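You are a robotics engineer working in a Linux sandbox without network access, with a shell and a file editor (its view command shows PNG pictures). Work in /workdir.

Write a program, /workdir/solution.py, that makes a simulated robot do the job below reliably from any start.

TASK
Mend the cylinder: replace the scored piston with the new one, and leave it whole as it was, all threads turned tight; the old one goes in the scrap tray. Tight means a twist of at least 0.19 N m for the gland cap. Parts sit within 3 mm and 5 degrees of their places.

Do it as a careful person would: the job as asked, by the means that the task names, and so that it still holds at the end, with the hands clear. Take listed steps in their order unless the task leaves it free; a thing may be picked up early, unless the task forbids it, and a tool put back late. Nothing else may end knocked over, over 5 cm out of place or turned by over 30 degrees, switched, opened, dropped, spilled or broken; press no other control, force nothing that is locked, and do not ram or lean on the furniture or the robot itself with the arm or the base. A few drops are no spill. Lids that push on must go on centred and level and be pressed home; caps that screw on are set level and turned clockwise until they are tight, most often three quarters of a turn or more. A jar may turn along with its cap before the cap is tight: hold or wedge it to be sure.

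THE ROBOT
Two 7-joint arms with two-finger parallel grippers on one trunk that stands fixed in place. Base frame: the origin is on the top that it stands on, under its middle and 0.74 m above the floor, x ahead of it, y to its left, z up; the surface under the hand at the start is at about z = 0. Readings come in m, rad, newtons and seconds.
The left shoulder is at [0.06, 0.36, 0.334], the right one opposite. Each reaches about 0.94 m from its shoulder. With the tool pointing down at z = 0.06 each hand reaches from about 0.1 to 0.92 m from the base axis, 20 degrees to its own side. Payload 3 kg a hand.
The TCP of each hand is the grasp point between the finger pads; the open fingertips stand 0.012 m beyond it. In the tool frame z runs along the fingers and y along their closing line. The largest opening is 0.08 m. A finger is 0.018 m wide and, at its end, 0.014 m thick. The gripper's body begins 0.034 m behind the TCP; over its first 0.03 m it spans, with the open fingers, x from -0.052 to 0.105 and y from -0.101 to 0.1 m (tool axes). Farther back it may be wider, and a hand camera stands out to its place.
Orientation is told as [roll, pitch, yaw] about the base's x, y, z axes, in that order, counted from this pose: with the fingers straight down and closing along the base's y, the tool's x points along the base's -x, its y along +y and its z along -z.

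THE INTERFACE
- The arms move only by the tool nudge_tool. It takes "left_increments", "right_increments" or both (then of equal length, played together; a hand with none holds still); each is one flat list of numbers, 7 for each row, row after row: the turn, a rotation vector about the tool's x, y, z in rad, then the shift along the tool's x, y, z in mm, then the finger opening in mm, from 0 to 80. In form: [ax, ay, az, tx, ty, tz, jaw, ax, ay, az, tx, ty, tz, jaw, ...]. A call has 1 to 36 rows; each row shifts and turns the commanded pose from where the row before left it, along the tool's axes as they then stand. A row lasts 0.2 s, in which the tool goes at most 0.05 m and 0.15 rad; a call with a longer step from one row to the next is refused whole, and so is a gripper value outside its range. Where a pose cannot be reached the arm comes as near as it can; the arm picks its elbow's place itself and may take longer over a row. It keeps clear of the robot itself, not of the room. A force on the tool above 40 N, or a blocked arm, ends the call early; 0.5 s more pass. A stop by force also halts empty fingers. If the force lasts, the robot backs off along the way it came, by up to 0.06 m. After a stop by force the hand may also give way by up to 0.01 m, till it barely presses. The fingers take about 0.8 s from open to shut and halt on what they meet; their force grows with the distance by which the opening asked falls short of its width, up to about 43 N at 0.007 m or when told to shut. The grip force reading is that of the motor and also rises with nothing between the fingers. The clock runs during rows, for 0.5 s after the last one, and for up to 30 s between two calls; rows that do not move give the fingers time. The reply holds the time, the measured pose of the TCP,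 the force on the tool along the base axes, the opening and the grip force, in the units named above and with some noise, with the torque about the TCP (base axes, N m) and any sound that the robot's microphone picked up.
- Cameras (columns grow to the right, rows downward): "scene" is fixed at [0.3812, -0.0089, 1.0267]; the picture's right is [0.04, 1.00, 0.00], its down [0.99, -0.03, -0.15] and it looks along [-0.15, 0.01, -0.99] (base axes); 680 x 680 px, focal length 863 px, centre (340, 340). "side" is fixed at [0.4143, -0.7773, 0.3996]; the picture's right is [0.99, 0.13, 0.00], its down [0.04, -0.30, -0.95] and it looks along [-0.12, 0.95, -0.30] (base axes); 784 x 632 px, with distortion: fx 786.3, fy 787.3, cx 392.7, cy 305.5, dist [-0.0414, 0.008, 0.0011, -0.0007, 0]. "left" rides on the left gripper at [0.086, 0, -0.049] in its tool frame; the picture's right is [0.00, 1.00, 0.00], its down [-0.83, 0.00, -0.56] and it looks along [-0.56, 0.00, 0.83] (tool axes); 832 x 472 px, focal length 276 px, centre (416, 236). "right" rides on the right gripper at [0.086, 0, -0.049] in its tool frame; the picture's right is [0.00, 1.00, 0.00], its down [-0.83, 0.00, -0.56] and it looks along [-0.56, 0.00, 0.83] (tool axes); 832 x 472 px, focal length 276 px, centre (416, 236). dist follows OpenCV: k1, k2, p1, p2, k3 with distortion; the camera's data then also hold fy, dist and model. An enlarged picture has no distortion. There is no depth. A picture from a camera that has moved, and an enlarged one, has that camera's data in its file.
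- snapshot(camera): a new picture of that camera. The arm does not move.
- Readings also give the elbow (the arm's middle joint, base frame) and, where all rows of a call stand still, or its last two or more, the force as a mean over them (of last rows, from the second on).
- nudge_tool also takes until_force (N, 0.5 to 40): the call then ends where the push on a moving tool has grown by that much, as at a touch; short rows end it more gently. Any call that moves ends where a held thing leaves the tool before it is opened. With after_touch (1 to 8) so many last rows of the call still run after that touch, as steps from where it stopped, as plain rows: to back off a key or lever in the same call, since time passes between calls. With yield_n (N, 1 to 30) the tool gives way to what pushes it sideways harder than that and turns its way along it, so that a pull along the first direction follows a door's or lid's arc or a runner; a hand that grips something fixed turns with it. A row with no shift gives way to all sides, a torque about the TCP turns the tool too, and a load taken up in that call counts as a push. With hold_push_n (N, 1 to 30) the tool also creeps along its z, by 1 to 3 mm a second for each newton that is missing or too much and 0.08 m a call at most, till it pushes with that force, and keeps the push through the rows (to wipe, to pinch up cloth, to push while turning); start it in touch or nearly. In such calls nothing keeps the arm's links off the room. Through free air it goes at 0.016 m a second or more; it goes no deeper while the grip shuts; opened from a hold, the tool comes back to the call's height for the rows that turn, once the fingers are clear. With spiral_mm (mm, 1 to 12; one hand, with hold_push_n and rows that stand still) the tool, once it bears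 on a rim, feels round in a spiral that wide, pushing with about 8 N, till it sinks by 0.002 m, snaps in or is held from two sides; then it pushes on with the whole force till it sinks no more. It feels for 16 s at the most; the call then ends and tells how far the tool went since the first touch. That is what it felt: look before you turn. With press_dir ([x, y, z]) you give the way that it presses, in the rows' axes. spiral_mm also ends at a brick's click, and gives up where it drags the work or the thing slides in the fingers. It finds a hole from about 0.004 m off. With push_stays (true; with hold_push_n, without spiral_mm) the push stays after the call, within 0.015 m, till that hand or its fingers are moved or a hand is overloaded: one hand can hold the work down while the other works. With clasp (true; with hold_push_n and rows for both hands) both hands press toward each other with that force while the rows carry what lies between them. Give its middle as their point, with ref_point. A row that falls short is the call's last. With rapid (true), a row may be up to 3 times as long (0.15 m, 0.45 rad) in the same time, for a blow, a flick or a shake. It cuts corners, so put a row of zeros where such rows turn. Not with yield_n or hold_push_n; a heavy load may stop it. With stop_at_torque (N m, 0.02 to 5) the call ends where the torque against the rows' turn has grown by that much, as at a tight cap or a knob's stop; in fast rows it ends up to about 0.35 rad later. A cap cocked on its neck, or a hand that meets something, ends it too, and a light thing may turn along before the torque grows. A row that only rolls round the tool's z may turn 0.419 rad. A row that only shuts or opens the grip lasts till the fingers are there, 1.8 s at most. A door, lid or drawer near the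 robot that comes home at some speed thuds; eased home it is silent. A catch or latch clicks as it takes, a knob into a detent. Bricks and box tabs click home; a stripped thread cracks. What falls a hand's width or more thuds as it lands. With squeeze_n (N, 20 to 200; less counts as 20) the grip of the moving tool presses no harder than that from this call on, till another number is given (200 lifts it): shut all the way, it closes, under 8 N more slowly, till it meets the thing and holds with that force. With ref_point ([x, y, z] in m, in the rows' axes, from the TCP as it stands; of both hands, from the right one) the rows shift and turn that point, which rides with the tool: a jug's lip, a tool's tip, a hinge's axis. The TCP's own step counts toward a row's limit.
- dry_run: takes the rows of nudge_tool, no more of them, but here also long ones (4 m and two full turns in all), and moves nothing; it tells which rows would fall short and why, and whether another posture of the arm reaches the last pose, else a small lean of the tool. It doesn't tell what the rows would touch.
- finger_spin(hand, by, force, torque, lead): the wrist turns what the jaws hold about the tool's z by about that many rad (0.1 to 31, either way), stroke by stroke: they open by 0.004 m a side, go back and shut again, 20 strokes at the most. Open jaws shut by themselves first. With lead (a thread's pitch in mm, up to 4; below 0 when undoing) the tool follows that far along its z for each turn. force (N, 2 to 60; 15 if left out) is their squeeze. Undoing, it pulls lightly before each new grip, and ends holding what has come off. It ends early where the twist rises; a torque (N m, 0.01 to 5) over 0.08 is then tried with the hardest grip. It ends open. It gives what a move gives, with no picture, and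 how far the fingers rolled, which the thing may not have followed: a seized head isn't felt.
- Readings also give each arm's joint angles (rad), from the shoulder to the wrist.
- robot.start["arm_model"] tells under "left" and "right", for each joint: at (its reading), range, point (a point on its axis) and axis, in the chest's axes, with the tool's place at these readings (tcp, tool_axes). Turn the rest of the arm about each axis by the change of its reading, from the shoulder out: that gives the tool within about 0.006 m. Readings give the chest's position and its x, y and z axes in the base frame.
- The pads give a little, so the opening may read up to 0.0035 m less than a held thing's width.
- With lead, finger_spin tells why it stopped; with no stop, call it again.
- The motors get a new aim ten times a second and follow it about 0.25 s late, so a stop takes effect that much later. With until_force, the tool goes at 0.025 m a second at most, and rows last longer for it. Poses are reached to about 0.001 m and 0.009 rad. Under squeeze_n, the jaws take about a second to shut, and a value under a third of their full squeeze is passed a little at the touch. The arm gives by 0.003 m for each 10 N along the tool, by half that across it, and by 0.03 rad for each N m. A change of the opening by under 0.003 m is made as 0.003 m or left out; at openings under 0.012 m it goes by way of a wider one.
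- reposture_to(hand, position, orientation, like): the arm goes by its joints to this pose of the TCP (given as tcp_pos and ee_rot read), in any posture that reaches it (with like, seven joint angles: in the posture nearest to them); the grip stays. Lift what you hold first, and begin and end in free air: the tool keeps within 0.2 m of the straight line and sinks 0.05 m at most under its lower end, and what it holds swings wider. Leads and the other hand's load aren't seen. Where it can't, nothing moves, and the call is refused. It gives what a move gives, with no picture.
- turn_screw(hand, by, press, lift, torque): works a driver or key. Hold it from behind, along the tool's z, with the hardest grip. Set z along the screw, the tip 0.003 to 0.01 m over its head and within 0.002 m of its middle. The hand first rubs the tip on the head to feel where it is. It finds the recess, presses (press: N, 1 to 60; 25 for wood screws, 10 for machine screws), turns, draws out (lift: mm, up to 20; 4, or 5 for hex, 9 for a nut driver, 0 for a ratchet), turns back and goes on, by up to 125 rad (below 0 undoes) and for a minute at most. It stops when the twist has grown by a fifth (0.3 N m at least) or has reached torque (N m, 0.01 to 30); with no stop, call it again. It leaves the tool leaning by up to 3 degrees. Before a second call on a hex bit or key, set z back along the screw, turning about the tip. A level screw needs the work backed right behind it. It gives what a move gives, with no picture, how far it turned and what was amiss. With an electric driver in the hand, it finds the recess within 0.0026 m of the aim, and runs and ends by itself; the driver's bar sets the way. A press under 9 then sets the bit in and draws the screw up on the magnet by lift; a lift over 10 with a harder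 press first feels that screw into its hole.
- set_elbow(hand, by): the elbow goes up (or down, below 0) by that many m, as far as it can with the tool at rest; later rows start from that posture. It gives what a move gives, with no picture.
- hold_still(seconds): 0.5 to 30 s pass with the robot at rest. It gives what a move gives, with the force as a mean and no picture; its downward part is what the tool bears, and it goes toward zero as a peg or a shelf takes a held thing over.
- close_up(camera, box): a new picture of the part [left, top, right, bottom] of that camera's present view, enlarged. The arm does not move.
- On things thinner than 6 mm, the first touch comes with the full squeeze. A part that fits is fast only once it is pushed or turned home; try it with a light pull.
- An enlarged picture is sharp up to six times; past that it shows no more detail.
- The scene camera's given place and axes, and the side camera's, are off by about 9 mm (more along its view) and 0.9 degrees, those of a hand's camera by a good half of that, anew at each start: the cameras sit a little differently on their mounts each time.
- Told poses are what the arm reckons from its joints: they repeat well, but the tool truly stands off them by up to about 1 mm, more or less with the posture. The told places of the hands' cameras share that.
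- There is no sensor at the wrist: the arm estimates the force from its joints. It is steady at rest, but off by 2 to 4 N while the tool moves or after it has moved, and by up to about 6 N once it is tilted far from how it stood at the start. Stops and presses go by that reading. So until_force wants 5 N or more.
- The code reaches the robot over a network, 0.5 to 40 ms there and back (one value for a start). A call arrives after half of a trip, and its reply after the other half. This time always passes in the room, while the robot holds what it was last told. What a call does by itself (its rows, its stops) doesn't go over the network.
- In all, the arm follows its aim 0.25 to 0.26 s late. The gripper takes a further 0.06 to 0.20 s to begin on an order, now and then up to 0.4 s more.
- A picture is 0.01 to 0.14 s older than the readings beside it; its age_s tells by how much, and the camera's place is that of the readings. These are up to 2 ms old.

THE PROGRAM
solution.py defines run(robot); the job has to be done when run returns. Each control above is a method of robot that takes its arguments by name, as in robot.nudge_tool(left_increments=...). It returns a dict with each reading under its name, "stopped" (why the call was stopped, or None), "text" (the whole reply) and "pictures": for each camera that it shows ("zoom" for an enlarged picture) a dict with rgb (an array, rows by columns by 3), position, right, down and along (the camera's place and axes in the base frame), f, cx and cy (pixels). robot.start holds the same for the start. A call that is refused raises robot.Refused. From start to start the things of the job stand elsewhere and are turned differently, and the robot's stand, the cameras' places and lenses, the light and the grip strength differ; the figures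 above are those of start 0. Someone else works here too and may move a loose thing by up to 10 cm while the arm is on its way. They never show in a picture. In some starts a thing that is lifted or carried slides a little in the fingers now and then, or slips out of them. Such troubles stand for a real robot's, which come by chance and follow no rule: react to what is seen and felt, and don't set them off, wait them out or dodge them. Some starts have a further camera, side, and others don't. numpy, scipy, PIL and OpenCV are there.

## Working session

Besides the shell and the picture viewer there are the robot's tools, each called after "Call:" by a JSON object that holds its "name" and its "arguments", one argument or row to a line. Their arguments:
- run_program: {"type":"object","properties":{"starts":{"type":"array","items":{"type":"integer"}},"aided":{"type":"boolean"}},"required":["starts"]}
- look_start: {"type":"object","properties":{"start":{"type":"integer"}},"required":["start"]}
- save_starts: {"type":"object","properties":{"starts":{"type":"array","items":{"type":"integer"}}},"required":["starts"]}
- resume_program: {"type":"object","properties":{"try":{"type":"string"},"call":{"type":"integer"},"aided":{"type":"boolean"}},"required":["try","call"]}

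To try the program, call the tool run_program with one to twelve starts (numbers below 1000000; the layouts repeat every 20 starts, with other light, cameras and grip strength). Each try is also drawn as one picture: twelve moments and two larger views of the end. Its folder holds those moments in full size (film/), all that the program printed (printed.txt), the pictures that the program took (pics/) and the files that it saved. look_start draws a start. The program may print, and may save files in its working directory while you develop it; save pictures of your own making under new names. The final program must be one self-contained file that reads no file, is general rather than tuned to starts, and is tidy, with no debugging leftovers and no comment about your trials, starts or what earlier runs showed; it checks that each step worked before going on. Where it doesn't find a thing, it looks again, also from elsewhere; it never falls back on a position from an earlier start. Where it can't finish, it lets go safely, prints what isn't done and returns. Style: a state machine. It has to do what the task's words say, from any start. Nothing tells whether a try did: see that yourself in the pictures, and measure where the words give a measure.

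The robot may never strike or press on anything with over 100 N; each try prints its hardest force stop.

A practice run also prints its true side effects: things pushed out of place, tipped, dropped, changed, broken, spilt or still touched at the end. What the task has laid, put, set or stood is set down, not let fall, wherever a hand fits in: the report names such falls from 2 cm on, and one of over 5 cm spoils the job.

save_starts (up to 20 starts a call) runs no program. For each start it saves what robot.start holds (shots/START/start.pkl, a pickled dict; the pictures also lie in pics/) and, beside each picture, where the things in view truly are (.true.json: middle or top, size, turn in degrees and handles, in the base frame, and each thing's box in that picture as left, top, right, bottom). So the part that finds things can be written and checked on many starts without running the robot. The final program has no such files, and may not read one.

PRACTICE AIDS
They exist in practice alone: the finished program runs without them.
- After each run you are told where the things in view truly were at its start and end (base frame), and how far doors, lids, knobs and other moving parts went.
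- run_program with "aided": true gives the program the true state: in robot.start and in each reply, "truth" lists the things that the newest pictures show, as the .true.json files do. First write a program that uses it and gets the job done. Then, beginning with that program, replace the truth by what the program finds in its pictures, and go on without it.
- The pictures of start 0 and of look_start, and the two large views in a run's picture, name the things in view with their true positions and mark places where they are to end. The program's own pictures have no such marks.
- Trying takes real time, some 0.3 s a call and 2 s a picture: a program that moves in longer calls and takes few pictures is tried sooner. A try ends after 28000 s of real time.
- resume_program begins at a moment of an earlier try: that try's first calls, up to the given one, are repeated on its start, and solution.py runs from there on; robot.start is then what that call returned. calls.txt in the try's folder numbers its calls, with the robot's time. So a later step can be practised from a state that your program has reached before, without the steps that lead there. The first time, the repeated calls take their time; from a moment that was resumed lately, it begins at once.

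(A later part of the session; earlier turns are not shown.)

```bash
cd /workdir; cat dev/p5_parts.py; cat dev/lg.sh; cat dev/chaos2.py; cat dev/dbg.py dev/dbgrun.py
```

```text
# ---------------------------------------------------------------- matching round parts to pictures
# A profile lists (radius, height, colour of the surface that leads there) from a part's foot up, in mm.
# A colour of full weight must not show round its surface; one of less weight may.

ANY = np.zeros(7, np.float32)
STEEL, WORN_STEEL = PALE + 0.8 * (DARK + BROWN) + 0.2 * MAT, 0.95 * (PALE + DARK + BROWN)
RUST, RUBBER = BROWN + 0.6 * BRASS + 0.4 * DARK, DARK + 0.9 * BROWN
CAP_BODY = ((0, 0, ANY), (26.9, 0, BRASS), (26.9, 22, BRASS), (10, 25, BRASS), (8, 28, RUBBER))
CAP_ALONE = CAP_BODY + ((0, 28, ANY),)
CAP_ON_ROD = CAP_BODY + ((7.2, 28, ANY), (7.2, 45, ANY), (0, 46, ANY))
OLD_TIP = ((7, 70, ANY), (7, 83.5, ANY), (7.2, 83.5, RED), (7.2, 93, RED), (5.7, 94.3, RED), (0, 94.3, RED))
OLD_HEAD = ((0, 0, ANY), (18, 0, RUST), (18, 22, RUST), (9, 22, RUST))
OLD_PISTON = OLD_HEAD + ((7, 24, ANY), (7, 83.5, WORN_STEEL)) + OLD_TIP[2:]
NEW_HEAD = ((0, 0, ANY), (18, 0, ANY), (18, 4.7, ANY), (18, 8.7, BLUE), (18, 12.2, ANY), (18, 18.4, BRASS),
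            (18, 20.5, ANY))
NEW_UPRIGHT = NEW_HEAD + ((17, 21.7, PALE), (7, 21.7, PALE), (7, 92.5, ANY), (5.5, 94.3, ANY), (0, 94.3, PALE))
NEW_TILTED = NEW_HEAD + ((17, 21.7, ANY), (7, 21.7, STEEL), (7, 92.5, STEEL), (5.5, 94.3, ANY), (0, 94.3, ANY))
GOOD_MATCH, FAIR_MATCH = 0.7, 0.5
CIRCLE = np.exp(2j * np.pi * np.arange(32) / 32)


@dataclass
class Place:
    """Where a round part is: the middle of its foot, its axis, and how well the pictures bear that out."""
    foot: np.ndarray
    axis: np.ndarray = field(default_factory=UP.copy)
    score: float = 0.0

    @property
    def tilted(self):
        return bool(abs(self.axis[2]) < 0.975)

    @property
    def upright(self):
        return bool(self.axis[2] > 0.997)

    @property
    def heading(self):
        return np.arctan2(self.axis[1], self.axis[0])

    def point(self, height):
        return self.foot + height * self.axis


def paint(view, profile, place):
    """Paint a part as the view would show it: surface n as n, the margin round it as n + len(profile).

    Returns the painted window, where that lies in the picture, and how much of the part is in the picture.
    """
    radii, heights = np.array([knot[:2] for knot in profile]).T / 1000
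    first, second = across(place.axis)
    circle = np.outer(CIRCLE.real, first) + np.outer(CIRCLE.imag, second)
    rings = view.project(place.point(heights[:, None, None]) + radii[:, None, None] * circle)
    margin = int(np.clip(0.0025 * view.focus / np.linalg.norm(place.foot - view.eye), 2, 30))
    size = view.colours.shape[1::-1]
    low = np.clip(rings.min(axis=(0, 1)) - margin - 1, 0, np.subtract(size, 1)).astype(int)
    high = np.clip(rings.max(axis=(0, 1)) + margin + 2, low + 1, size).astype(int)
    labels = np.zeros((high - low)[::-1], np.uint8)
    inside = ((rings >= 0) & (rings < size)).all(axis=2).mean()
    rings = np.int32(np.round((rings - low) * 16))
    eye_height = (view.eye - place.foot) @ place.axis
    far_first = sorted(range(1, len(profile)), reverse=True,
                       key=lambda n: (abs(heights[n - 1] + heights[n] - 2 * eye_height), max(radii[n - 1], radii[n])))
    hulls = {n: cv2.convexHull(rings[n - 1:n + 1].reshape(-1, 2)) for n in far_first}
    for n in far_first:
        cv2.polylines(labels, [hulls[n]], True, n + len(profile), 2 * margin, shift=4)
    for n in far_first:
        cv2.fillConvexPoly(labels, hulls[n], n, shift=4)
    return labels, (slice(low[1], high[1]), slice(low[0], high[0])), inside


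def match(view, profile, place):
    """From 0 to 1: how far the part's surfaces show their colours, and the margins round them do not."""
    labels, window, inside = paint(view, profile, place)
    colours = np.array([knot[2] for knot in profile])
    wanted = np.vstack([colours, (colours < 1) * colours.any(axis=1, keepdims=True)])
    painted = labels > 0
    labels = labels[painted]
    agreement = np.einsum("ij,ij->i", view.colours[window][painted], wanted[labels])
    counts = np.bincount(labels, minlength=len(wanted)) * wanted.any(axis=1)
    means = (np.bincount(labels, agreement, len(wanted)) / np.maximum(counts, 1)).reshape(2, -1)
    weights = np.sqrt(counts).reshape(2, -1)
    if weights.sum(axis=1).min() < 5:
        return 0.0
    surfaces = np.exp(np.average(np.log(0.03 + 0.97 * means[0]), weights=weights[0]))
    return min(1, inside + 0.1) * surfaces * np.average(means[1], weights=weights[1])


def fit(views, profile, guess, shifts, turns=(), pivot=0.0):
    """The best match near a guess. The part may move along `shifts` and turn about `turns`, at height `pivot`."""
    def moved(amounts):
        axis = turn(amounts[len(shifts):] @ np.reshape(turns, (-1, 3))) @ guess.axis
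        return Place(guess.point(pivot) + amounts[:len(shifts)] @ np.array(shifts) - pivot * axis, axis)

    def misfit(amounts):
        return -np.mean([match(view, profile, moved(amounts)) for view in views])

    best = np.zeros(len(shifts) + len(turns))
    for step in (1.0, -0.3) if len(best) < 5 else (1.0, -0.7, 0.3):
        simplex = np.vstack([best, best + step * np.eye(len(best))])
        result = minimize(misfit, best, method="Nelder-Mead",
                          options=dict(initial_simplex=simplex, xatol=0.02, fatol=1.0, maxfev=50 * len(best)))
        best = result.x
    return replace(moved(best), score=-result.fun)


def sideways(step=0.004):
    """Shifts for a part whose height is known."""
    return step * np.eye(3)[:2]


def anyways(view, point):
    """Shifts for a part that may be anywhere: across the line of sight, and along it."""
    sight = point - view.eye
    return np.vstack([0.02 * np.linalg.norm(sight) * np.array(across(unit(sight))), 0.04 * sight])


def calibrate(sightings, height):
    """The camera's mount and the place of a fixed point of known height, from (view, point as seen) pairs."""
    def misses(unknown):
        mount, point = unknown[:6], at(unknown[6:], height)
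        rows = [mount[:3] / 0.007, mount[3:] / 0.01]
        for view, seen in sightings:
            eye, axes = view.mounted(mount)
            sight = (seen - view.eye) @ view.axes
            miss = (point - eye) @ axes - sight
            along = miss @ unit(sight)
            rows += [(miss - along * unit(sight)) / 0.0004, [along / (0.025 * np.linalg.norm(sight))]]
        return np.concatenate(rows)

    result = least_squares(misses, np.r_[np.zeros(6), sightings[-1][1][:2]], x_scale=0.001)
    return result.x[:6], at(result.x[6:], height), np.abs(result.fun[6:]).max()
#!/bin/bash
# compact log: lg.sh run from to
grep -v "dry_run\|close_up\|snapshot" /workdir/runs/$1/log.txt | sed -e "s/; the commanded pose is now the measured one//; s/ (left hand)//; s/ q7 [-0-9.]*//; s/ Tz [-0-9.]*//; s/'//g; s/  */ /g" | sed -n "${2:-1},${3:-9999}p" | cut -c1-${4:-190}


SEED, ODDS = 11, dict(cap=0.8, old=0.9, new=0.7)
def CHAOS(job, spy):
    rng = np.random.default_rng([SEED] + [int(abs(x) * 1e4) for x in spy.start["left_tcp_pos"] + spy.start["right_tcp_pos"]])
    plan = {}
    for key, part in (("cap", CAP), ("old", OLD), ("new", NEW)):
        if rng.random() < ODDS[key]: plan[part] = int(rng.integers(4, 16))
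    late_cap = rng.random() < 0.5
    spy.log("chaos plan", {p.name: n for p, n in plan.items()}, "late cap", late_cap)
    real = Spy.__getattr__(spy, "nudge_tool")
    def nudge(**kw):
        part = job.hold and job.hold.part
        if part in plan and set(kw) == {"left_increments"} and (part is not CAP or job.fitted == late_cap):
            rows = np.reshape(kw["left_increments"], (-1, 7)).copy()
            moving = np.flatnonzero(np.abs(rows[:, :6]).max(axis=1) > 0)
            k = plan[part]
            if k < len(moving) or (len(moving) and spy.tag not in ("take", "unscrew")):
                k = moving[min(k, len(moving) - 1)]
                del plan[part]
                rows[k:, 6] = job.hold.grip.width * 1000 + 14
                rows = np.vstack([rows[:k + 3], [[0] * 6 + [rows[k, 6]]] * 2, [[0] * 7] * 2])
                spy.log("   CHAOS drop", part.name, "row", k); _trace.append("DROP")
                r = dict(real(left_increments=rows[:36].ravel().tolist())); r["stopped"] = "the held thing left the tool (injected)"
                return r
            plan[part] -= len(moving)
        return real(**kw)
    spy.nudge_tool = nudge
    put_down, todo = job.put_down, [rng.random() < 0.6]
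    def near_post():
        if todo[0] and job.hold.part is CAP and not job.scrapped:
            todo[0] = False
            spot = np.array([rng.uniform(0.105, 0.13), rng.uniform(-0.08, 0.08), 0])
            if not job.fixture.spans(spot, 0.035):
                spy.log("   CHAOS post", spot); _trace.append("POST")
                job.set_down([o for o, s in job.ways_onto(spot, 0)], MAT, 0.02)
                return State.ASSESS
        return put_down()
    job.put_down = near_post


import pickle
np.set_printoptions(precision=4, suppress=True, linewidth=200)
class Spy:
    """development wrapper: logs calls to log.txt, keeps pictures and truth"""
    def __init__(s, robot):
        s.r, s.start, s.Refused, s.n, s.seen, s.pics = robot, robot.start, robot.Refused, 0, {}, 0
        s.last = dict(robot.start); s.f = open("log.txt", "w"); s.tag = ""
    def log(s, *a): print(*a, file=s.f, flush=True)
    def truth(s, name):
        return s.seen[name][3]
    def watch(s, r):
        p = np.array(s.last["left_tcp_pos"]); R = Rotation.from_euler("xyz", s.last["left_ee_rot"]).as_matrix() @ FINGERS_DOWN
        for t in r.get("truth", []):
            if "centre" not in t: continue
            w = np.array(t["centre"]); rel = R.T @ (w - p); o = s.seen.get(t["name"])
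            if o is not None and ((np.linalg.norm(w - o[0]) > 0.003 and np.linalg.norm(rel - o[1]) > 0.003) or abs(t["tilt"] - o[2]) > 2):
                s.log("   !!!", t["name"], "world", o[0], "->", w, "rel", o[1].round(3), "->", rel.round(3), "tilt", t["tilt"], "yaw", t["yaw"])
            s.seen[t["name"]] = (w, rel, t["tilt"], t)
    def __getattr__(s, name):
        fn = getattr(s.r, name)
        def call(**kw):
            r = fn(**kw); s.n += 1; s.last.update(r)
            h = kw.get("hand") or ("right" if "right_increments" in kw and "left_increments" not in kw else "left")
            o = {k: (np.round(v, 2).tolist() if isinstance(v, list) else v) for k, v in kw.items() if "incr" not in k}
            if name in ("snapshot", "close_up"):
                cam = list(r["pictures"].values())[0]
                pickle.dump(dict(cam=cam, pos=s.last["left_tcp_pos"], rot=s.last["left_ee_rot"], opening=s.last["left_opening"], truth=r.get("truth"), tag=s.tag), open(f"v{s.n:03d}_{s.tag}.pkl", "wb"))
                s.log(s.n, name, o)
            elif "t" in r:
                extra = [l for l in r["text"].split("\n") if not l.startswith(("left", "right", "chest", "t:", "stopped"))]
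                s.log(s.n, h[0], name.replace("nudge_tool", ""), o or "", "t", r["t"], r[h+"_tcp_pos"], r[h+"_ee_rot"], "F", r[h+"_wrist_force"], "Tz", r[h+"_torque"][2], "op", r[h+"_opening"], r[h+"_gripper_force"], "q7", r[h+"_joint angles"][6],
                      (r["stopped"] or "").replace("the force on the tool changed by as much as was asked; the commanded pose now lies on the row's line, as far along as the tool got", "TOUCH"), extra or "")
            else: s.log(s.n, name, r["text"][:150])
            s.watch(r)
            return r
        return call


import time
_STATES = [s.name.lower() for s in State if s is not State.DONE]
_trace = []
CHAOS = None
def _traced(name):
    fn = getattr(Job, name)
    def call(self):
        self.robot.tag = name
        self.robot.log("==", name, "wanted", self.wanted and self.wanted.name, "cpu", round(time.process_time(), 1))
        _trace.append(name[:4])
        try:
            return fn(self)
        except Exception as e:
            self.robot.log("   XXX", repr(e)); raise
    setattr(Job, name, call)
for _n in _STATES: _traced(_n)
_LOG = []
def _show(r):
    if isinstance(r, tuple): r = r[-1]
    if isinstance(r, Place): return f"foot {r.foot} axis {r.axis.round(2)} tilt {np.degrees(np.arccos(np.clip(r.axis[2], -1, 1))):.0f} score {r.score:.2f}"
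    if isinstance(r, Option): return f"cost {r.cost:.2f} pos {r.pose.pos} yaw {r.pose.yaw:.2f} pitch {r.pose.pitch:.2f} grip {r.grip.height, r.grip.width} then {r.then and round(r.then.yaw, 2)}"
    return r
def _logged(cls, name):
    fn = getattr(cls, name)
    def call(self, *a, **k):
        r = fn(self, *a, **k)
        _LOG[0].log("   ", name, getattr(self, "name", ""), _show(r), f"centre {r.point(self.length / 2)}" if cls is Part else "")
        if name == "twist_borne": _trace.append(f"tw{r:.2f}")
        return r
    setattr(cls, name, call)
for _n in ("cap_on_cylinder", "choose", "twist_borne"): _logged(Job, _n)
for _n in ("fit_level", "fit_fallen", "fit_jointly"): _logged(Part, _n)
def run(robot):
    spy = Spy(robot); _LOG.append(spy)
    job = Job(spy)
    if CHAOS: CHAOS(job, spy)
    try:
        job.run()
    except Exception:
        import traceback
        print(traceback.format_exc()[-1200:])
    print(" ".join(_trace), "calls", spy.n, "t", spy.last.get("t"))
```

```bash
cd /workdir; cat runs/036_start501/printed.txt | head -50; grep -n "==" runs/036_start501/log.txt | head -40; dev/lg.sh 036_start501 1 400 220 | tail -150 | head -110
```

```text
UNSCREW: stopped in row 3 (left hand): the held thing left the tool; the commanded pose is now the measured one
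PUT_DOWN: the held thing left the tool (injected)
TAKE: the held thing left the tool (injected)
PUT_DOWN: the hand has no way to get there with the gland cap
PUT_DOWN: the hand has no way to get there with the gland cap
PUT_DOWN: the hand has no way to get there with the gland cap
PUT_DOWN: the hand has no way to get there with the gland cap
PUT_DOWN: the hand has no way to get there with the gland cap
PUT_DOWN: the hand has no way to get there with the gland cap
PUT_DOWN: the hand has no way to get there with the gland cap
PUT_DOWN: the hand has no way to get there with the gland cap
PUT_DOWN: the hand has no way to get there with the gland cap
PUT_DOWN: the hand has no way to get there with the gland cap
PUT_DOWN: the hand has no way to get there with the gland cap
PUT_DOWN: the hand has no way to get there with the gland cap
PUT_DOWN: the hand has no way to get there with the gland cap
PUT_DOWN: the hand has no way to get there with the gland cap
PUT_DOWN: the hand has no way to get there with the gland cap
PUT_DOWN: the hand has no way to get there with the gland cap
PUT_DOWN: the hand has no way to get there with the gland cap
PUT_DOWN: the hand has no way to get there with the gland cap
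PUT_DOWN: the hand has no way to get there with the gland cap
PUT_DOWN: the hand has no way to get there with the gland cap
PUT_DOWN: the hand has no way to get there with the gland cap
PUT_DOWN: the hand has no way to get there with the gland cap
PUT_DOWN: the hand has no way to get there with the gland cap
PUT_DOWN: the hand has no way to get there with the gland cap
PUT_DOWN: the hand has no way to get there with the gland cap
PUT_DOWN: the hand has no way to get there with the gland cap
PUT_DOWN: the hand has no way to get there with the gland cap
While stopping: the hand has no way to get there with the gland cap
Not finished: the cap has not been put back and tightened.
prep asse meas asse unsc reco asse unsc put_ DROP reco asse take DROP reco asse take scra asse take inse asse take put_ reco asse put_ reco asse put_ reco asse put_ reco asse put_ reco asse put_ reco asse put_ reco asse put_ reco asse put_ reco asse put_ reco asse put_ reco asse put_ reco asse put_ reco asse put_ reco asse put_ reco asse put_ reco asse put_ reco asse put_ reco asse put_ reco asse put_ reco asse put_ reco asse put_ reco asse put_ reco asse put_ reco asse put_ reco asse put_ reco asse put_ reco put_ reco rele calls 1506 t 475.6
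2:== prepare wanted None cpu 0.4
4:== assess wanted None cpu 0.4
8:== measure wanted None cpu 1.0
21:== assess wanted None cpu 2.4
95:== unscrew wanted None cpu 12.1
117:== recover wanted None cpu 12.6
119:== assess wanted None cpu 12.6
260:== unscrew wanted None cpu 32.9
271:== put_down wanted None cpu 33.3
278:== recover wanted None cpu 34.4
280:== assess wanted None cpu 34.4
390:== take wanted scored piston cpu 61.2
400:== recover wanted scored piston cpu 61.4
402:== assess wanted scored piston cpu 61.4
595:== take wanted scored piston cpu 90.9
603:== scrap wanted scored piston cpu 91.0
611:== assess wanted scored piston cpu 91.2
804:== take wanted new piston cpu 120.7
820:== insert wanted new piston cpu 121.3
827:== assess wanted new piston cpu 121.3
871:== take wanted gland cap cpu 134.1
883:== put_down wanted gland cap cpu 134.7
929:== recover wanted gland cap cpu 136.2
932:== assess wanted gland cap cpu 136.2
936:== put_down wanted gland cap cpu 136.3
982:== recover wanted gland cap cpu 137.8
984:== assess wanted gland cap cpu 137.8
987:== put_down wanted gland cap cpu 137.8
1033:== recover wanted gland cap cpu 139.3
1035:== assess wanted gland cap cpu 139.3
1038:== put_down wanted gland cap cpu 139.4
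1084:== recover wanted gland cap cpu 141.0
1086:== assess wanted gland cap cpu 141.0
1089:== put_down wanted gland cap cpu 141.1
1135:== recover wanted gland cap cpu 142.5
1137:== assess wanted gland cap cpu 142.5
1140:== put_down wanted gland cap cpu 142.6
1186:== recover wanted gland cap cpu 144.0
1188:== assess wanted gland cap cpu 144.0
1191:== put_down wanted gland cap cpu 144.1
 fit_level gland cap foot [ 0.3826 -0.1463 0.1179] axis [ 0.87 0.47 -0.15] tilt 99 score 0.70 centre [ 0.3948 -0.1398 0.1159]
 fit_level gland cap foot [ 0.4354 -0.1667 0.0289] axis [ 0.81 -0.56 -0.15] tilt 99 score 0.86 centre [ 0.4468 -0.1746 0.0269]
 fit_level gland cap foot [ 0.4348 -0.1668 0.0289] axis [ 0.82 -0.55 -0.15] tilt 99 score 0.86 centre [ 0.4463 -0.1745 0.0269]
 fit_level gland cap foot [ 0.3947 -0.1307 0.1179] axis [-0.03 -0.99 -0.15] tilt 99 score 0.69 centre [ 0.3944 -0.1446 0.1159]
 fit_level gland cap foot [ 0.3839 -0.1479 0.1179] axis [ 0.87 0.47 -0.15] tilt 99 score 0.70 centre [ 0.3961 -0.1414 0.1159]
 fit_level gland cap foot [ 0.4517 -0.1708 0.0168] axis [-0.55 -0.28 0.78] tilt 38 score 0.59 centre [ 0.444 -0.1748 0.0278]
 fit_level gland cap foot [ 0.3956 -0.1309 0.1179] axis [-0.02 -0.99 -0.15] tilt 99 score 0.69 centre [ 0.3952 -0.1447 0.1159]
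 fit_level gland cap foot [ 0.3815 -0.1449 0.1179] axis [ 0.87 0.47 -0.15] tilt 99 score 0.69 centre [ 0.3936 -0.1383 0.1159]
 fit_level gland cap foot [ 0.4541 -0.1793 0. ] axis [0. 0. 1.] tilt 0 score 0.59 centre [ 0.4541 -0.1793 0.014 ]
 fit_fallen gland cap foot [ 0.4527 -0.1782 0.0257] axis [-0.05 0.02 -1. ] tilt 177 score 0.95 centre [ 0.452 -0.1779 0.0117]
 fit_level new piston foot [ 0.2552 -0.0964 0. ] axis [0. 0. 1.] tilt 0 score 0.51 centre [ 0.2552 -0.0964 0.047 ]
 fit_level new piston foot [0.322 0.0215 0. ] axis [0. 0. 1.] tilt 0 score 0.31 centre [0.322 0.0215 0.047 ]
 fit_level new piston foot [ 0.3573 -0.0171 0. ] axis [0. 0. 1.] tilt 0 score 0.16 centre [ 0.3573 -0.0171 0.047 ]
 fit_level new piston foot [ 0.3204 -0.0207 0. ] axis [0. 0. 1.] tilt 0 score 0.27 centre [ 0.3204 -0.0207 0.047 ]
 fit_level new piston foot [ 0.2593 -0.1052 0.0078] axis [-0.29 0.55 0.78] tilt 38 score 0.33 centre [ 0.2457 -0.0794 0.0446]
 fit_level new piston foot [ 0.2618 -0.1033 0.0078] axis [-0.41 0.46 0.78] tilt 38 score 0.33 centre [ 0.2424 -0.0815 0.0446]
 fit_level new piston foot [ 0.2565 -0.1058 0.0078] axis [-0.13 0.61 0.78] tilt 38 score 0.32 centre [ 0.2502 -0.0773 0.0446]
 fit_level new piston foot [ 0.2638 -0.0993 0.0078] axis [-0.56 0.27 0.78] tilt 38 score 0.31 centre [ 0.2375 -0.0866 0.0446]
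 fit_level new piston foot [ 0.261 -0.1041 0.0078] axis [-0.38 0.49 0.78] tilt 38 score 0.33 centre [ 0.2431 -0.081 0.0446]
 fit_level new piston foot [ 0.2601 -0.1044 0.0078] axis [-0.33 0.53 0.78] tilt 38 score 0.33 centre [ 0.2445 -0.0797 0.0446]
 fit_level new piston foot [ 0.2417 -0.0937 0.0968] axis [0.28 0.55 0.78] tilt 38 score 0.29 centre [ 0.255 -0.0677 0.1336]
 fit_level new piston foot [ 0.2573 -0.0921 0.0968] axis [-0.44 0.44 0.78] tilt 38 score 0.30 centre [ 0.2367 -0.0713 0.1336]
 fit_level new piston foot [ 0.2541 -0.0954 0.0968] axis [-0.3 0.54 0.78] tilt 38 score 0.30 centre [ 0.2399 -0.0699 0.1336]
 fit_level new piston foot [ 0.2499 -0.0964 0.0968] axis [-0.16 0.6 0.78] tilt 38 score 0.29 centre [ 0.2422 -0.0683 0.1336]
 fit_level new piston foot [ 0.259 -0.089 0.0968] axis [-0.51 0.35 0.78] tilt 38 score 0.29 centre [ 0.2348 -0.0726 0.1336]
 fit_level new piston foot [ 0.2606 -0.1042 0.0078] axis [-0.35 0.51 0.78] tilt 38 score 0.33 centre [ 0.2442 -0.08 0.0446]
 fit_level new piston foot [ 0.2552 -0.0964 0. ] axis [0. 0. 1.] tilt 0 score 0.51 centre [ 0.2552 -0.0964 0.047 ]
 fit_fallen new piston foot [ 0.2564 -0.0996 -0.004 ] axis [-0.06 0.18 0.98] tilt 11 score 0.83 centre [ 0.2534 -0.0911 0.0421]
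 fit_level new piston foot [0.3243 0.0207 0.0078] axis [-0.61 0.09 0.78] tilt 38 score 0.37 centre [0.2954 0.025 0.0446]
 fit_level new piston foot [0.3079 0.0083 0.0968] axis [-0.62 -0. 0.78] tilt 38 score 0.38 centre [0.2787 0.0082 0.1336]
 fit_level new piston foot [0.325 0.0199 0.0078] axis [-0.6 0.16 0.78] tilt 38 score 0.36 centre [0.2968 0.0276 0.0446]
 fit_level new piston foot [0.3072 0.0043 0.0968] axis [-0.57 0.26 0.78] tilt 38 score 0.37 centre [0.2807 0.0165 0.1336]
 fit_level new piston foot [0.3075 0.012 0.0968] axis [-0.6 -0.17 0.78] tilt 38 score 0.37 centre [0.2794 0.0042 0.1336]
 fit_level new piston foot [0.3228 0.0244 0.0078] axis [-0.6 -0.18 0.78] tilt 38 score 0.36 centre [0.2948 0.0161 0.0446]
 fit_level new piston foot [0.3206 0.0193 0.0078] axis [-0.51 0.36 0.78] tilt 38 score 0.35 centre [0.2967 0.0361 0.0446]
 fit_level new piston foot [0.3079 0.0038 0.0968] axis [-0.57 0.25 0.78] tilt 38 score 0.37 centre [0.2811 0.0155 0.1336]
 fit_level new piston foot [0.3041 0.02 0.0968] axis [-0.35 -0.51 0.78] tilt 38 score 0.32 centre [ 0.2875 -0.0041 0.1336]
 fit_level new piston foot [0.3041 0.0204 0.0968] axis [-0.41 -0.46 0.78] tilt 38 score 0.33 centre [ 0.2847 -0.0014 0.1336]
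 fit_level new piston foot [0.3211 0.0149 0.0078] axis [-0.37 0.5 0.78] tilt 38 score 0.32 centre [0.3039 0.0385 0.0446]
 fit_level new piston foot [0.3072 0.0044 0.0968] axis [-0.57 0.25 0.78] tilt 38 score 0.37 centre [0.2805 0.0164 0.1336]
 fit_level new piston foot [0.322 0.0215 0. ] axis [0. 0. 1.] tilt 0 score 0.31 centre [0.322 0.0215 0.047 ]
 fit_fallen new piston foot [0.301 0.0085 0.0965] axis [-0.26 -0.07 0.96] tilt 16 score 0.78 centre [0.2888 0.0051 0.1418]
 fit_level new piston foot [ 0.3657 -0.0289 0.0078] axis [-0.58 0.22 0.78] tilt 38 score 0.35 centre [ 0.3384 -0.0185 0.0446]
 fit_level new piston foot [ 0.3382 -0.0217 0.0968] axis [-0.55 -0.3 0.78] tilt 38 score 0.36 centre [ 0.3125 -0.0356 0.1336]
 fit_level new piston foot [ 0.3654 -0.0202 0.0078] axis [-0.41 -0.47 0.78] tilt 38 score 0.35 centre [ 0.3462 -0.0421 0.0446]
 fit_level new piston foot [ 0.3612 -0.0142 0.0078] axis [-0.32 -0.53 0.78] tilt 38 score 0.34 centre [ 0.3462 -0.0393 0.0446]
 fit_level new piston foot [ 0.3605 -0.033 0.0078] axis [-0.37 0.5 0.78] tilt 38 score 0.31 centre [ 0.3433 -0.0094 0.0446]
 fit_level new piston foot [ 0.3573 -0.0098 0.0078] axis [-0.06 -0.62 0.78] tilt 38 score 0.32 centre [ 0.3545 -0.0389 0.0446]
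 fit_level new piston foot [ 0.3384 -0.027 0.0968] axis [-0.58 -0.23 0.78] tilt 38 score 0.37 centre [ 0.3112 -0.0376 0.1336]
 fit_level new piston foot [ 0.3415 -0.0301 0.0968] axis [-0.59 0.19 0.78] tilt 38 score 0.35 centre [ 0.3138 -0.021 0.1336]
 fit_level new piston foot [ 0.3366 -0.0154 0.0968] axis [-0.39 -0.48 0.78] tilt 38 score 0.33 centre [ 0.3181 -0.038 0.1336]
 fit_level new piston foot [ 0.3294 -0.0324 0.0968] axis [-0.24 0.57 0.78] tilt 38 score 0.28 centre [ 0.3181 -0.0055 0.1336]
 fit_level new piston foot [ 0.3618 -0.0258 0.0078] axis [-0.54 -0.31 0.78] tilt 38 score 0.36 centre [ 0.3365 -0.0404 0.0446]
 fit_level new piston foot [ 0.3692 -0.0251 0.0078] axis [-0.62 -0.05 0.78] tilt 38 score 0.37 centre [ 0.3401 -0.0277 0.0446]
 fit_level new piston foot [ 0.3573 -0.0171 0. ] axis [0. 0. 1.] tilt 0 score 0.16 centre [ 0.3573 -0.0171 0.047 ]
 fit_fallen new piston foot [ 0.3545 -0.0235 0.0232] axis [-0.3 0.02 0.95] tilt 18 score 0.78 centre [ 0.3403 -0.0228 0.068 ]
 fit_level new piston foot [ 0.3205 -0.0167 0.0078] axis [-0.58 -0.22 0.78] tilt 38 score 0.37 centre [ 0.2932 -0.027 0.0446]
 fit_level new piston foot [ 0.3213 -0.0149 0.0078] axis [-0.55 -0.29 0.78] tilt 38 score 0.38 centre [ 0.2954 -0.0284 0.0446]
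 fit_level new piston foot [ 0.3067 -0.0152 0.0968] axis [-0.53 -0.33 0.78] tilt 38 score 0.38 centre [ 0.2819 -0.0306 0.1336]
 fit_level new piston foot [ 0.3058 -0.0197 0.0968] axis [-0.58 -0.21 0.78] tilt 38 score 0.37 centre [ 0.2784 -0.0297 0.1336]
 fit_level new piston foot [ 0.324 -0.0166 0.0078] axis [-0.61 -0.1 0.78] tilt 38 score 0.37 centre [ 0.2952 -0.0212 0.0446]
 fit_level new piston foot [ 0.3207 -0.0259 0.0078] axis [-0.6 0.17 0.78] tilt 38 score 0.34 centre [ 0.2925 -0.018 0.0446]
 fit_level new piston foot [ 0.3066 -0.0158 0.0968] axis [-0.6 -0.16 0.78] tilt 38 score 0.37 centre [ 0.2783 -0.0233 0.1336]
 fit_level new piston foot [ 0.3249 -0.0144 0.0078] axis [-0.51 -0.36 0.78] tilt 38 score 0.37 centre [ 0.301 -0.0313 0.0446]
 fit_level new piston foot [ 0.3107 -0.029 0.0968] axis [-0.62 0.01 0.78] tilt 38 score 0.35 centre [ 0.2815 -0.0287 0.1336]
 fit_level new piston foot [ 0.3067 -0.0116 0.0968] axis [-0.49 -0.38 0.78] tilt 38 score 0.38 centre [ 0.2836 -0.0295 0.1336]
 fit_level new piston foot [ 0.3237 -0.0143 0.0078] axis [-0.55 -0.29 0.78] tilt 38 score 0.38 centre [ 0.2978 -0.0278 0.0446]
 fit_level new piston foot [ 0.3052 -0.0182 0.0078] axis [ 0.45 -0.43 0.78] tilt 38 score 0.28 centre [ 0.3262 -0.0384 0.0446]
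 fit_level new piston foot [ 0.3204 -0.0207 0. ] axis [0. 0. 1.] tilt 0 score 0.27 centre [ 0.3204 -0.0207 0.047 ]
 fit_fallen new piston foot [ 0.3009 -0.0254 0.053 ] axis [-0.23 -0.06 0.97] tilt 14 score 0.77 centre [ 0.2901 -0.0283 0.0986]
84 l t 153.2 [0.3646, -0.2398, 0.3399] [-0.003, 0.452, 0.0] F [-0.7, 1.5, -0.1] op 0.0799 0.0 
 cap_on_cylinder foot [ 0.3393 -0.005 0.0718] axis [0. 0. 1.] tilt 0 score 0.05 
 fit_level gland cap foot [ 0.4542 -0.1778 0. ] axis [0. 0. 1.] tilt 0 score 0.60 centre [ 0.4542 -0.1778 0.014 ]
 fit_level gland cap foot [ 0.4492 -0.18 0.04 ] axis [ 0. 0. -1.] tilt 180 score 0.86 centre [ 0.4492 -0.18 0.026 ]
 fit_level gland cap foot [ 0.405 -0.1894 0.1179] axis [ 0.91 -0.38 -0.15] tilt 99 score 0.68 centre [ 0.4178 -0.1948 0.1159]
 fit_level gland cap foot [ 0.4109 -0.2048 0.1179] axis [ 0.39 0.91 -0.15] tilt 99 score 0.68 centre [ 0.4163 -0.1921 0.1159]
 fit_level gland cap foot [ 0.4111 -0.2048 0.1179] axis [ 0.39 0.91 -0.15] tilt 99 score 0.68 centre [ 0.4165 -0.1921 0.1159]
 fit_level gland cap foot [ 0.4039 -0.1914 0.1179] axis [ 0.91 -0.38 -0.15] tilt 99 score 0.68 centre [ 0.4167 -0.1966 0.1159]
 fit_level gland cap foot [ 0.4056 -0.1882 0.1179] axis [ 0.92 -0.36 -0.15] tilt 99 score 0.68 centre [ 0.4185 -0.1933 0.1159]
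 fit_level gland cap foot [ 0.4106 -0.2047 0.1179] axis [ 0.38 0.91 -0.15] tilt 99 score 0.68 centre [ 0.416 -0.1919 0.1159]
 fit_level gland cap foot [ 0.4047 -0.1901 0.1179] axis [ 0.91 -0.38 -0.15] tilt 99 score 0.68 centre [ 0.4175 -0.1953 0.1159]
 fit_level gland cap foot [ 0.4502 -0.1797 0.014 ] axis [0. 0. 1.] tilt 0 score 0.57 centre [ 0.4502 -0.1797 0.028 ]
 fit_level gland cap foot [ 0.4413 -0.1836 0.0289] axis [ 0.9 0.42 -0.15] tilt 99 score 0.65 centre [ 0.4539 -0.1778 0.0269]
 fit_level gland cap foot [ 0.4474 -0.1741 0.0168] axis [ 0.19 -0.59 0.78] tilt 38 score 0.60 centre [ 0.4501 -0.1823 0.0278]
 fit_level gland cap foot [ 0.4409 -0.1822 0.0289] axis [ 0.95 0.26 -0.15] tilt 99 score 0.65 centre [ 0.4543 -0.1786 0.0269]
 fit_level gland cap foot [ 0.4542 -0.1778 0. ] axis [0. 0. 1.] tilt 0 score 0.60 centre [ 0.4542 -0.1778 0.014 ]
 fit_fallen gland cap foot [ 0.4559 -0.1768 0.0236] axis [-0.18 -0.11 -0.98] tilt 168 score 0.92 centre [ 0.4534 -0.1784 0.0099]
 fit_jointly gland cap foot [ 0.4524 -0.1786 0.0283] axis [ 0.05 0.02 -1. ] tilt 177 score 0.92 centre [ 0.4532 -0.1783 0.0144]
 fit_level new piston foot [ 0.2554 -0.0956 0. ] axis [0. 0. 1.] tilt 0 score 0.75 centre [ 0.2554 -0.0956 0.047 ]
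== take wanted scored piston cpu 61.2
 choose cost 0.06 pos [0.3346 0.001 0.106 ] yaw 0.00 pitch 0.00 grip (0.08, 0.014) then None 
90 l t 166.1 [0.3344, 0.001, 0.1581] [0.0, 0.004, 0.0] F [-0.6, 0.2, 0.5] op 0.0799 0.1 
91 l t 167.2 [0.3345, 0.001, 0.158] [0.0, 0.004, 0.0] F [-0.5, 0.3, 0.5] op 0.0297 0.3 
92 l {until_force: 7.0} t 172.3 [0.3346, 0.0007, 0.106] [0.0, 0.004, 0.0] F [-0.4, -0.5, 1.9] op 0.0297 0.1 
93 l {squeeze_n: 200} t 173.4 [0.3345, 0.0006, 0.106] [0.0, 0.004, 0.0] F [-0.4, -1.2, 1.8] op 0.0139 29.1 
 CHAOS drop scored piston row 4
94 l t 176.7 [0.3343, 0.0007, 0.2156] [-0.002, 0.002, 0.0] F [0.2, 0.1, -0.3] op 0.0 22.9 
 XXX Trouble(the held thing left the tool (injected))
== recover wanted scored piston cpu 61.4
95 l t 177.4 [0.3343, 0.0007, 0.2156] [-0.002, 0.002, 0.0] F [0.2, 0.1, -0.2] op 0.0 22.7 
== assess wanted scored piston cpu 61.4
96 l t 179.9 [0.3002, -0.0294, 0.3597] [0.0, 0.18, 0.002] F [-0.4, 0.6, -1.1] op 0.0799 0.1 
 cap_on_cylinder foot [0.3416 0.003 0.0611] axis [0. 0. 1.] tilt 0 score 0.05 
 fit_level gland cap foot [ 0.4542 -0.1789 0. ] axis [0. 0. 1.] tilt 0 score 0.59 centre [ 0.4542 -0.1789 0.014 ]
 fit_level gland cap foot [ 0.4352 -0.1664 0.0289] axis [ 0.82 -0.55 -0.15] tilt 99 score 0.87 centre [ 0.4467 -0.174 0.0269]
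 fit_level gland cap foot [ 0.4351 -0.1664 0.0289] axis [ 0.83 -0.54 -0.15] tilt 99 score 0.86 centre [ 0.4467 -0.174 0.0269]
 fit_level gland cap foot [ 0.4455 -0.1733 0.04 ] axis [ 0. 0. -1.] tilt 180 score 0.89 centre [ 0.4455 -0.1733 0.026 ]
 fit_level gland cap foot [ 0.3945 -0.1301 0.1179] axis [-0.03 -0.99 -0.15] tilt 99 score 0.69 centre [ 0.3941 -0.1439 0.1159]
 fit_level gland cap foot [ 0.3829 -0.1463 0.1179] axis [ 0.87 0.47 -0.15] tilt 99 score 0.70 centre [ 0.3951 -0.1397 0.1159]
 fit_level gland cap foot [ 0.4352 -0.1665 0.0289] axis [ 0.82 -0.55 -0.15] tilt 99 score 0.87 centre [ 0.4467 -0.1741 0.0269]
```

```bash
cd /workdir; cat dev/p6_things.py; cat dev/mock.py; cat /tmp/b.py
```

```text
# ---------------------------------------------------------------- the things on the table

@dataclass
class Oblong:
    """A thing with a rectangular outline of one colour."""
    middle: np.ndarray
    along: np.ndarray

    @classmethod
    def find(cls, view, near=None):
        for outline in view.outlines(cls.COLOUR, 1000):
            middle, size, angle = cv2.minAreaRect(np.float32(view.on_level(outline, cls.OUTLINE_HEIGHT)[:, :2] * 1000))
            middle, excess = at(middle, 0) / 1000, np.sort(size) / 1000 - [cls.WIDTH, cls.LENGTH]
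            if excess.min() > -0.015 and excess.max() < 0.05 and (near is None or apart(middle, near) < 0.03):
                return cls(middle, heading(np.radians(angle + 90 * (size[1] > size[0]))))
        return None

    def spans(self, point, margin=0.015):
        """Whether a point is over it, or within a margin of that."""
        offset = np.abs((point - self.middle) @ np.column_stack([self.along, np.cross(UP, self.along)]))
        return (offset < np.array([self.LENGTH, self.WIDTH]) / 2 + margin).all()

    def point(self, along, across_it, z=0.0):
        return at(self.middle + along * self.along + across_it * np.cross(UP, self.along), z)


class Tray(Oblong):
    COLOUR, LENGTH, WIDTH, HEIGHT, OUTLINE_HEIGHT, FLOOR = RED, 0.16, 0.12, 0.035, 0.021, 0.004

    def holds(self, view, part):
        """Whether a part's thick end shows clearly in it."""
        blobs = view.blobs(part.colour, part.radius, least=0.31)
        return any(self.spans(point, margin=0) for point in view.on_level(blobs, part.radius))

    def points(self):
        corners = [self.point(a * self.LENGTH / 2, b * self.WIDTH / 2) for a, b in ((1, 1), (-1, 1), (-1, -1), (1, -1))]
        return np.vstack([sheet_points(corners[i], corners[i - 1] - corners[i], self.HEIGHT * UP) for i in range(4)])


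class Fixture(Oblong):
    """The plate with the cylinder clamped in its middle."""
    COLOUR, LENGTH, WIDTH, OUTLINE_HEIGHT = DARK, 0.136, 0.104, 0.01
    # half length, half width and top of the plate, the flange, the clamps and the two ports
    BLOCKS = ((0.068, 0.052, 0.014), (0.035, 0.035, 0.026), (0.056, 0.009, 0.037),
              (0.008, 0.038, 0.047), (0.008, 0.038, 0.07))
    BARREL_RADIUS, RIM = 0.024, 0.089

    def points(self):
        tops = [sheet_points(self.point(-a, -b, top), 2 * a * self.along, 2 * b * np.cross(UP, self.along), 0.011)
                for a, b, top in self.BLOCKS]
        return np.vstack(tops + [tube_points(self.middle, UP, self.BARREL_RADIUS, 0.03, self.RIM)])


@dataclass
class Leaflet:
    """The tent of instructions, known by the foot of the page that faces the robot."""
    foot: np.ndarray
    behind: np.ndarray
    reach: float
    WIDTH, HEIGHT, RUN = 0.42, 0.265, 0.13

    @classmethod
    def find(cls, view):
        points = view.on_level(np.vstack(view.outlines(PALE, 2000) + [np.zeros((0, 2))]), 0)
        points = points[(points[:, 0] > 0.3) & (points[:, 0] < 0.61) & (np.abs(points[:, 1]) < 0.55)]
        edge = points[:0]
        for angle in np.radians(np.arange(-45, 46)):
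            depths = points @ heading(angle)
            counts, limits = np.histogram(depths, np.arange(-0.2, 1, 0.002))
            on_line = np.abs(depths - limits[np.convolve(counts, np.ones(3), "same").argmax()] - 0.001) < 0.003
            if on_line.sum() > len(edge):
                edge, behind = points[on_line], heading(angle)
        if len(edge) < 50:
            return None
        along = np.cross(UP, behind)
        low, high = np.percentile(edge @ along, [1, 99])
        foot = behind * np.mean(edge @ behind) + along * (low + high) / 2
        return cls(foot, behind, max(cls.WIDTH - (high - low) / 2, (high - low) / 2))

    def points(self):
        half = self.reach * np.cross(UP, self.behind)
        return sheet_points(self.foot - half, 2 * half, self.RUN * self.behind + self.HEIGHT * UP)


def find_wall(view):
    """How far ahead the bench's back wall is, which rises from the mat's far edge."""
    edge = view.on_level(np.vstack(view.outlines(MAT, 20000) + [np.zeros((0, 2))]), 0)
    ahead = edge[np.abs(edge[:, 1]) < 0.75, 0]
    return np.percentile(ahead, 98) if len(ahead) else np.inf


# The post between the arms, and the plate that stands out from it.
POST = np.vstack([tube_points(np.zeros(3), UP, 0.05, 0, 0.16, 0.02),
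                  sheet_points(np.array([0.04, -0.025, 0.115]), 0.04 * AHEAD, 0.05 * np.cross(UP, AHEAD))])


@dataclass(frozen=True)
class Grip:
    """Where the fingers close on a part: across its axis or, `aside` from that, on two end faces.

    They line up a fallen part by themselves if they come at it up to `skew` out of square.
    """
    height: float
    width: float
    skew: float = 0.0
    aside: float = 0.0

    @property
    def jaw(self):
        return self.width + 0.016

    @property
    def boxes(self):
        return hand_boxes(self.width, self.jaw)


@dataclass(frozen=True, eq=False)
class Part:
    """A loose round part."""
    name: str
    upright: tuple      # its profile as it shows when it stands
    tilted: tuple       # and when it does not
    colour: np.ndarray  # of the blob that its thick end makes in a picture
    sure: float         # the score from which one picture shows that it stands
    blind: float        # within this angle from its axis, too little of it shows to know it by
    radius: float       # of its thick end
    length: float
    droop: float        # of its axis when it lies on its side
    steady: float       # the tilt from which it surely comes to stand by itself
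    grips: tuple        # the first is the one to fit it with
    MIDDLE = 0.013      # the height of the thick end's middle

    def profile(self, place):
        return self.tilted if place.tilted else self.upright

    def points(self, place):
        return np.vstack([tube_points(place.foot, place.axis, self.radius, 0, 0.024),
                          tube_points(place.foot, place.axis, 0.007, 0, self.length)])

    def worth(self, view, place, wariness=2):
        """The score of a match, less if the part is seen end on."""
        side_on, blind = np.linalg.norm(np.cross(place.axis, unit(place.foot - view.eye))), wariness * self.blind
        return place.score * (1 if side_on >= blind else side_on / blind)

    def fit_level(self, view, guess):
        """Match it resting as in the guess, but shifted or, if it is tilted, turned."""
        return fit([view], self.profile(guess), guess, sideways(), [0.1 * UP] * guess.tilted, self.MIDDLE)

    def fit_free(self, views, guess):
        shifts, turns = anyways(views[0], guess.foot) / 2, 0.2 * np.array(across(guess.axis))
        return fit(views, self.profile(guess), guess, shifts, turns, self.MIDDLE)

    def fit_fallen(self, view, pixel):
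        """Match it resting anyhow, on the table or as high as the barrel, with its thick end near this pixel."""
        def best(places, count):
            return sorted(places, key=lambda place: -self.worth(view, place))[:count]

        guesses = (seen_at(view, pixel, level + self.radius, axis) for level in (0, Fixture.RIM) for axis in ALL_AXES)
        guesses = best((replace(guess, score=match(view, self.profile(guess), guess)) for guess in guesses), 12)
        guesses = best((self.fit_level(view, guess) for guess in guesses + [seen_at(view, pixel, self.MIDDLE)]), 3)
        return best((self.fit_free([view], guess) for guess in guesses), 1)[0]

    def fit_jointly(self, views, places):
        """Match it in two views at once, either way round, if the places that they gave one by one agree."""
        sights = [unit(place.point(self.MIDDLE) - view.eye) for view, place in zip(views, places)]
        flats = [np.eye(3) - np.outer(sight, sight) for sight in sights]
        middle = np.linalg.solve(sum(flats), sum(flat @ view.eye for flat, view in zip(flats, views)))
        if np.linalg.norm(flats[0] @ (middle - views[0].eye)) > 0.008 or not -0.02 < middle[2] < 0.14:
            return Place(middle)
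        best = max((self.fit_free(views, Place(middle - self.MIDDLE * place.axis, place.axis)) for place in places),
                   key=lambda place: place.score)
        best = max(best, self.fit_free(views, Place(best.point(0.022), -best.axis)), key=lambda place: place.score)
        if best.upright:
            best.axis = UP
        lowest = self.points(best)[:, 2].min()
        return replace(best, foot=best.foot - UP * lowest * (lowest < 0.003))


PISTON = dict(sure=0.65, blind=0.2, radius=0.018, length=0.094, droop=0.15, steady=0.24, grips=(
    Grip(0.08, 0.014, 0.35), Grip(0.058, 0.014, 0.5), Grip(0.037, 0.014, 0.25), Grip(0.011, 0.036, 0.2),
    Grip(0.011, 0.022, 0.3, aside=0.021)))
OLD = Part("scored piston", OLD_PISTON, OLD_PISTON, BROWN, **PISTON)
NEW = Part("new piston", NEW_UPRIGHT, NEW_TILTED, PALE + 6 * BLUE, **PISTON)
CAP = Part("gland cap", CAP_ALONE, CAP_ALONE, BRASS, sure=0.87, blind=0.0, radius=0.027, length=0.028, droop=0.0,
           steady=0.6, grips=(Grip(0.015, 0.054), Grip(0.012, 0.025, aside=0.024)))
ALL_AXES = [UP, -UP] + [heading(angle) * np.cos(rise) + UP * np.sin(rise)
                        for rise in (-0.15, 0.3, 0.9) for angle in np.arange(16) * np.pi / 8]


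class Search:
    """The search for a part that may rest anyhow: its glimpses, and the best place on which two views agree."""

    def __init__(self, part):
        self.part, self.glimpses, self.best = part, [], Place(np.zeros(3))

    def add(self, looks):
        """Take in the enlarged views from one more viewpoint, each with its blob's pixel."""
        earlier = list(self.glimpses)
        for close, pixel in looks:
            place = self.part.fit_fallen(close, pixel)
            if self.part.worth(close, place) > FAIR_MATCH:
                self.glimpses.append((close, place))
                joint = [self.part.fit_jointly([close, view], [place, other]) for view, other in earlier]
                self.best = max([self.best] + joint, key=lambda place: place.score)

    @property
    def in_vain(self):
        return self.best.score < FAIR_MATCH


def seen_at(view, pixel, z, axis=UP):
    """The place of a part whose thick end's middle shows in this pixel and is at height z."""
    return Place(view.on_level(pixel, z) - Part.MIDDLE * axis, axis)
"""kinematic stand-in to catch programming errors before a real run"""
import pickle, json, sys, os, numpy as np, importlib.util, tempfile
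from scipy.spatial.transform import Rotation as Rot
R0 = np.diag([-1.0, 1, -1])
class Refused(Exception): pass
class Mock:
    Refused = Refused
    def __init__(s, n):
        s.start = pickle.load(open(f"/workdir/shots/{n}/start.pkl", "rb"))
        s.start["truth"] = json.load(open(f"/workdir/shots/{n}/pics/000_scene.true.json"))["things"]
        for t in json.load(open(f"/workdir/shots/{n}/pics/000_left.true.json"))["things"]: s.start["truth"].append(t)
        s.st = {k: v for k, v in s.start.items() if k not in ("pictures", "arm_model")}
        s.R = {h: Rot.from_euler("xyz", s.st[h+"_ee_rot"]).as_matrix() @ R0 for h in ("left", "right")}; s.yaw = dict(left=0, right=0)
    def nudge_tool(s, **kw):
        for h in ("left", "right"):
            if h+"_increments" not in kw: continue
            rows = np.array(kw[h+"_increments"]).reshape(-1, 7); assert 1 <= len(rows) <= 36
            p = np.array(s.st[h+"_tcp_pos"])
            for r in rows:
                roll = np.abs(r[:2]).max() < 1e-5 and np.linalg.norm(r[3:6]) < 1
                assert np.linalg.norm(r[3:6]) <= 50 and np.linalg.norm(r[:3]) <= (0.419 if roll else 0.15) and 0 <= r[6] <= 80, r
                p = p + s.R[h] @ r[3:6]/1000; s.R[h] = s.R[h] @ Rot.from_rotvec(r[:3]).as_matrix(); s.yaw[h] -= r[2]
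            s.st[h+"_tcp_pos"] = list(p); s.st[h+"_ee_rot"] = list(Rot.from_matrix(s.R[h] @ R0).as_euler("xyz")); s.st[h+"_opening"] = rows[-1][6]/1000
            s.st[h+"_joint angles"] = [0]*6 + [(s.yaw[h] - np.arctan2(p[1] - (0.36 if h == "left" else -0.36), p[0] - 0.06))*(1 if h == "left" else -1)]
            s.st["t"] += 0.5 + 0.2*len(rows)
        return dict(s.st, pictures={})
    def hold_still(s, **kw): return dict(s.st, pictures={})
    def dry_run(s, **kw): return dict(stopped=None, text="every row is in reach")
    def snapshot(s, camera): return dict(stopped=None, text="", pictures={camera: s.start["pictures"][camera]}, truth=s.st["truth"])
    def close_up(s, camera, box):
        assert box[2] > box[0] and box[3] > box[1], box
        return dict(stopped=None, text="", pictures={"zoom": s.start["pictures"][camera]}, truth=s.st["truth"])
if __name__ == "__main__":
    spec = importlib.util.spec_from_file_location("sol", "/workdir/solution.py"); m = importlib.util.module_from_spec(spec); sys.modules["sol"] = m; spec.loader.exec_module(m)
    os.chdir(tempfile.mkdtemp())
    for n in sys.argv[1:]:
        r = Mock(int(n)); m.run(r); print(n, "t", round(r.st["t"])); os.system("grep chosen log.txt")
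# offline check of the planner with a stand-in robot
import sys, pickle, time; sys.path.insert(0,'/workdir')
import os; os.chdir('/tmp')
from solution import *
import solution
class R:
    class Refused(Exception): pass
    start=pickle.load(open('/workdir/shots/3/start.pkl','rb'))
    def dry_run(s,**k): return dict(text='every row is in reach')
    def log(s,*a): print(*a)
r=R(); solution._LOG.append(r); j=Job(r)
j.fixture=Fixture(np.array([.335,-.05,0]),np.array([0,1.,0])); j.tray=Tray(np.array([.37,.17,0]),np.array([0,1.,0])); j.leaflet=Leaflet(np.array([.47,-.05,0]),heading(0.26),0.21)
j.places={CAP:Place(np.array([.196,.065,0]))}
class Stop(Exception): pass
def travel(g): raise Stop
j.travel=travel
def trial(part,place):
    t=time.time(); j.hold=None; print('--',part.name,place.foot,place.axis.round(2))
    o=j.choose(j.grips_on(part,place),part); j.hold=Hold.of(part,o.grip,place,o.pose); print('  ways',j.hold.ways_down(),round(time.time()-t,1))
    for f in ((j.scrap,) if part is OLD else (j.put_down,j.insert if part is NEW else j.seat)[:1+place.upright]):
        try: f()
        except Stop: print('  ',round(time.time()-t,1))
trial(NEW,Place(np.array([.3225,-.158,.0199]),unit(np.array([.974,.17,-.149]))))
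trial(NEW,Place(np.array([.272,-.144,.017]),unit(np.array([.62,.74,.27]))))
trial(NEW,Place(np.array([.3,-.3,.0199]),unit(np.array([.974,.17,-.149]))))
trial(NEW,Place(np.array([.276,-.196,0])))
trial(OLD,Place(np.array([.335,-.05,0.026])))
trial(OLD,Place(np.array([.3,.07,.0199]),unit(np.array([.974,.17,-.149]))))
j.places={NEW:Place(np.array([.335,-.05,0.026]))}
trial(CAP,Place(np.array([.3,-.2,0])))
trial(CAP,Place(np.array([.3,-.2,0.026]),-UP))
trial(CAP,Place(np.array([.3,-.2,0.027]),heading(1.)))
```

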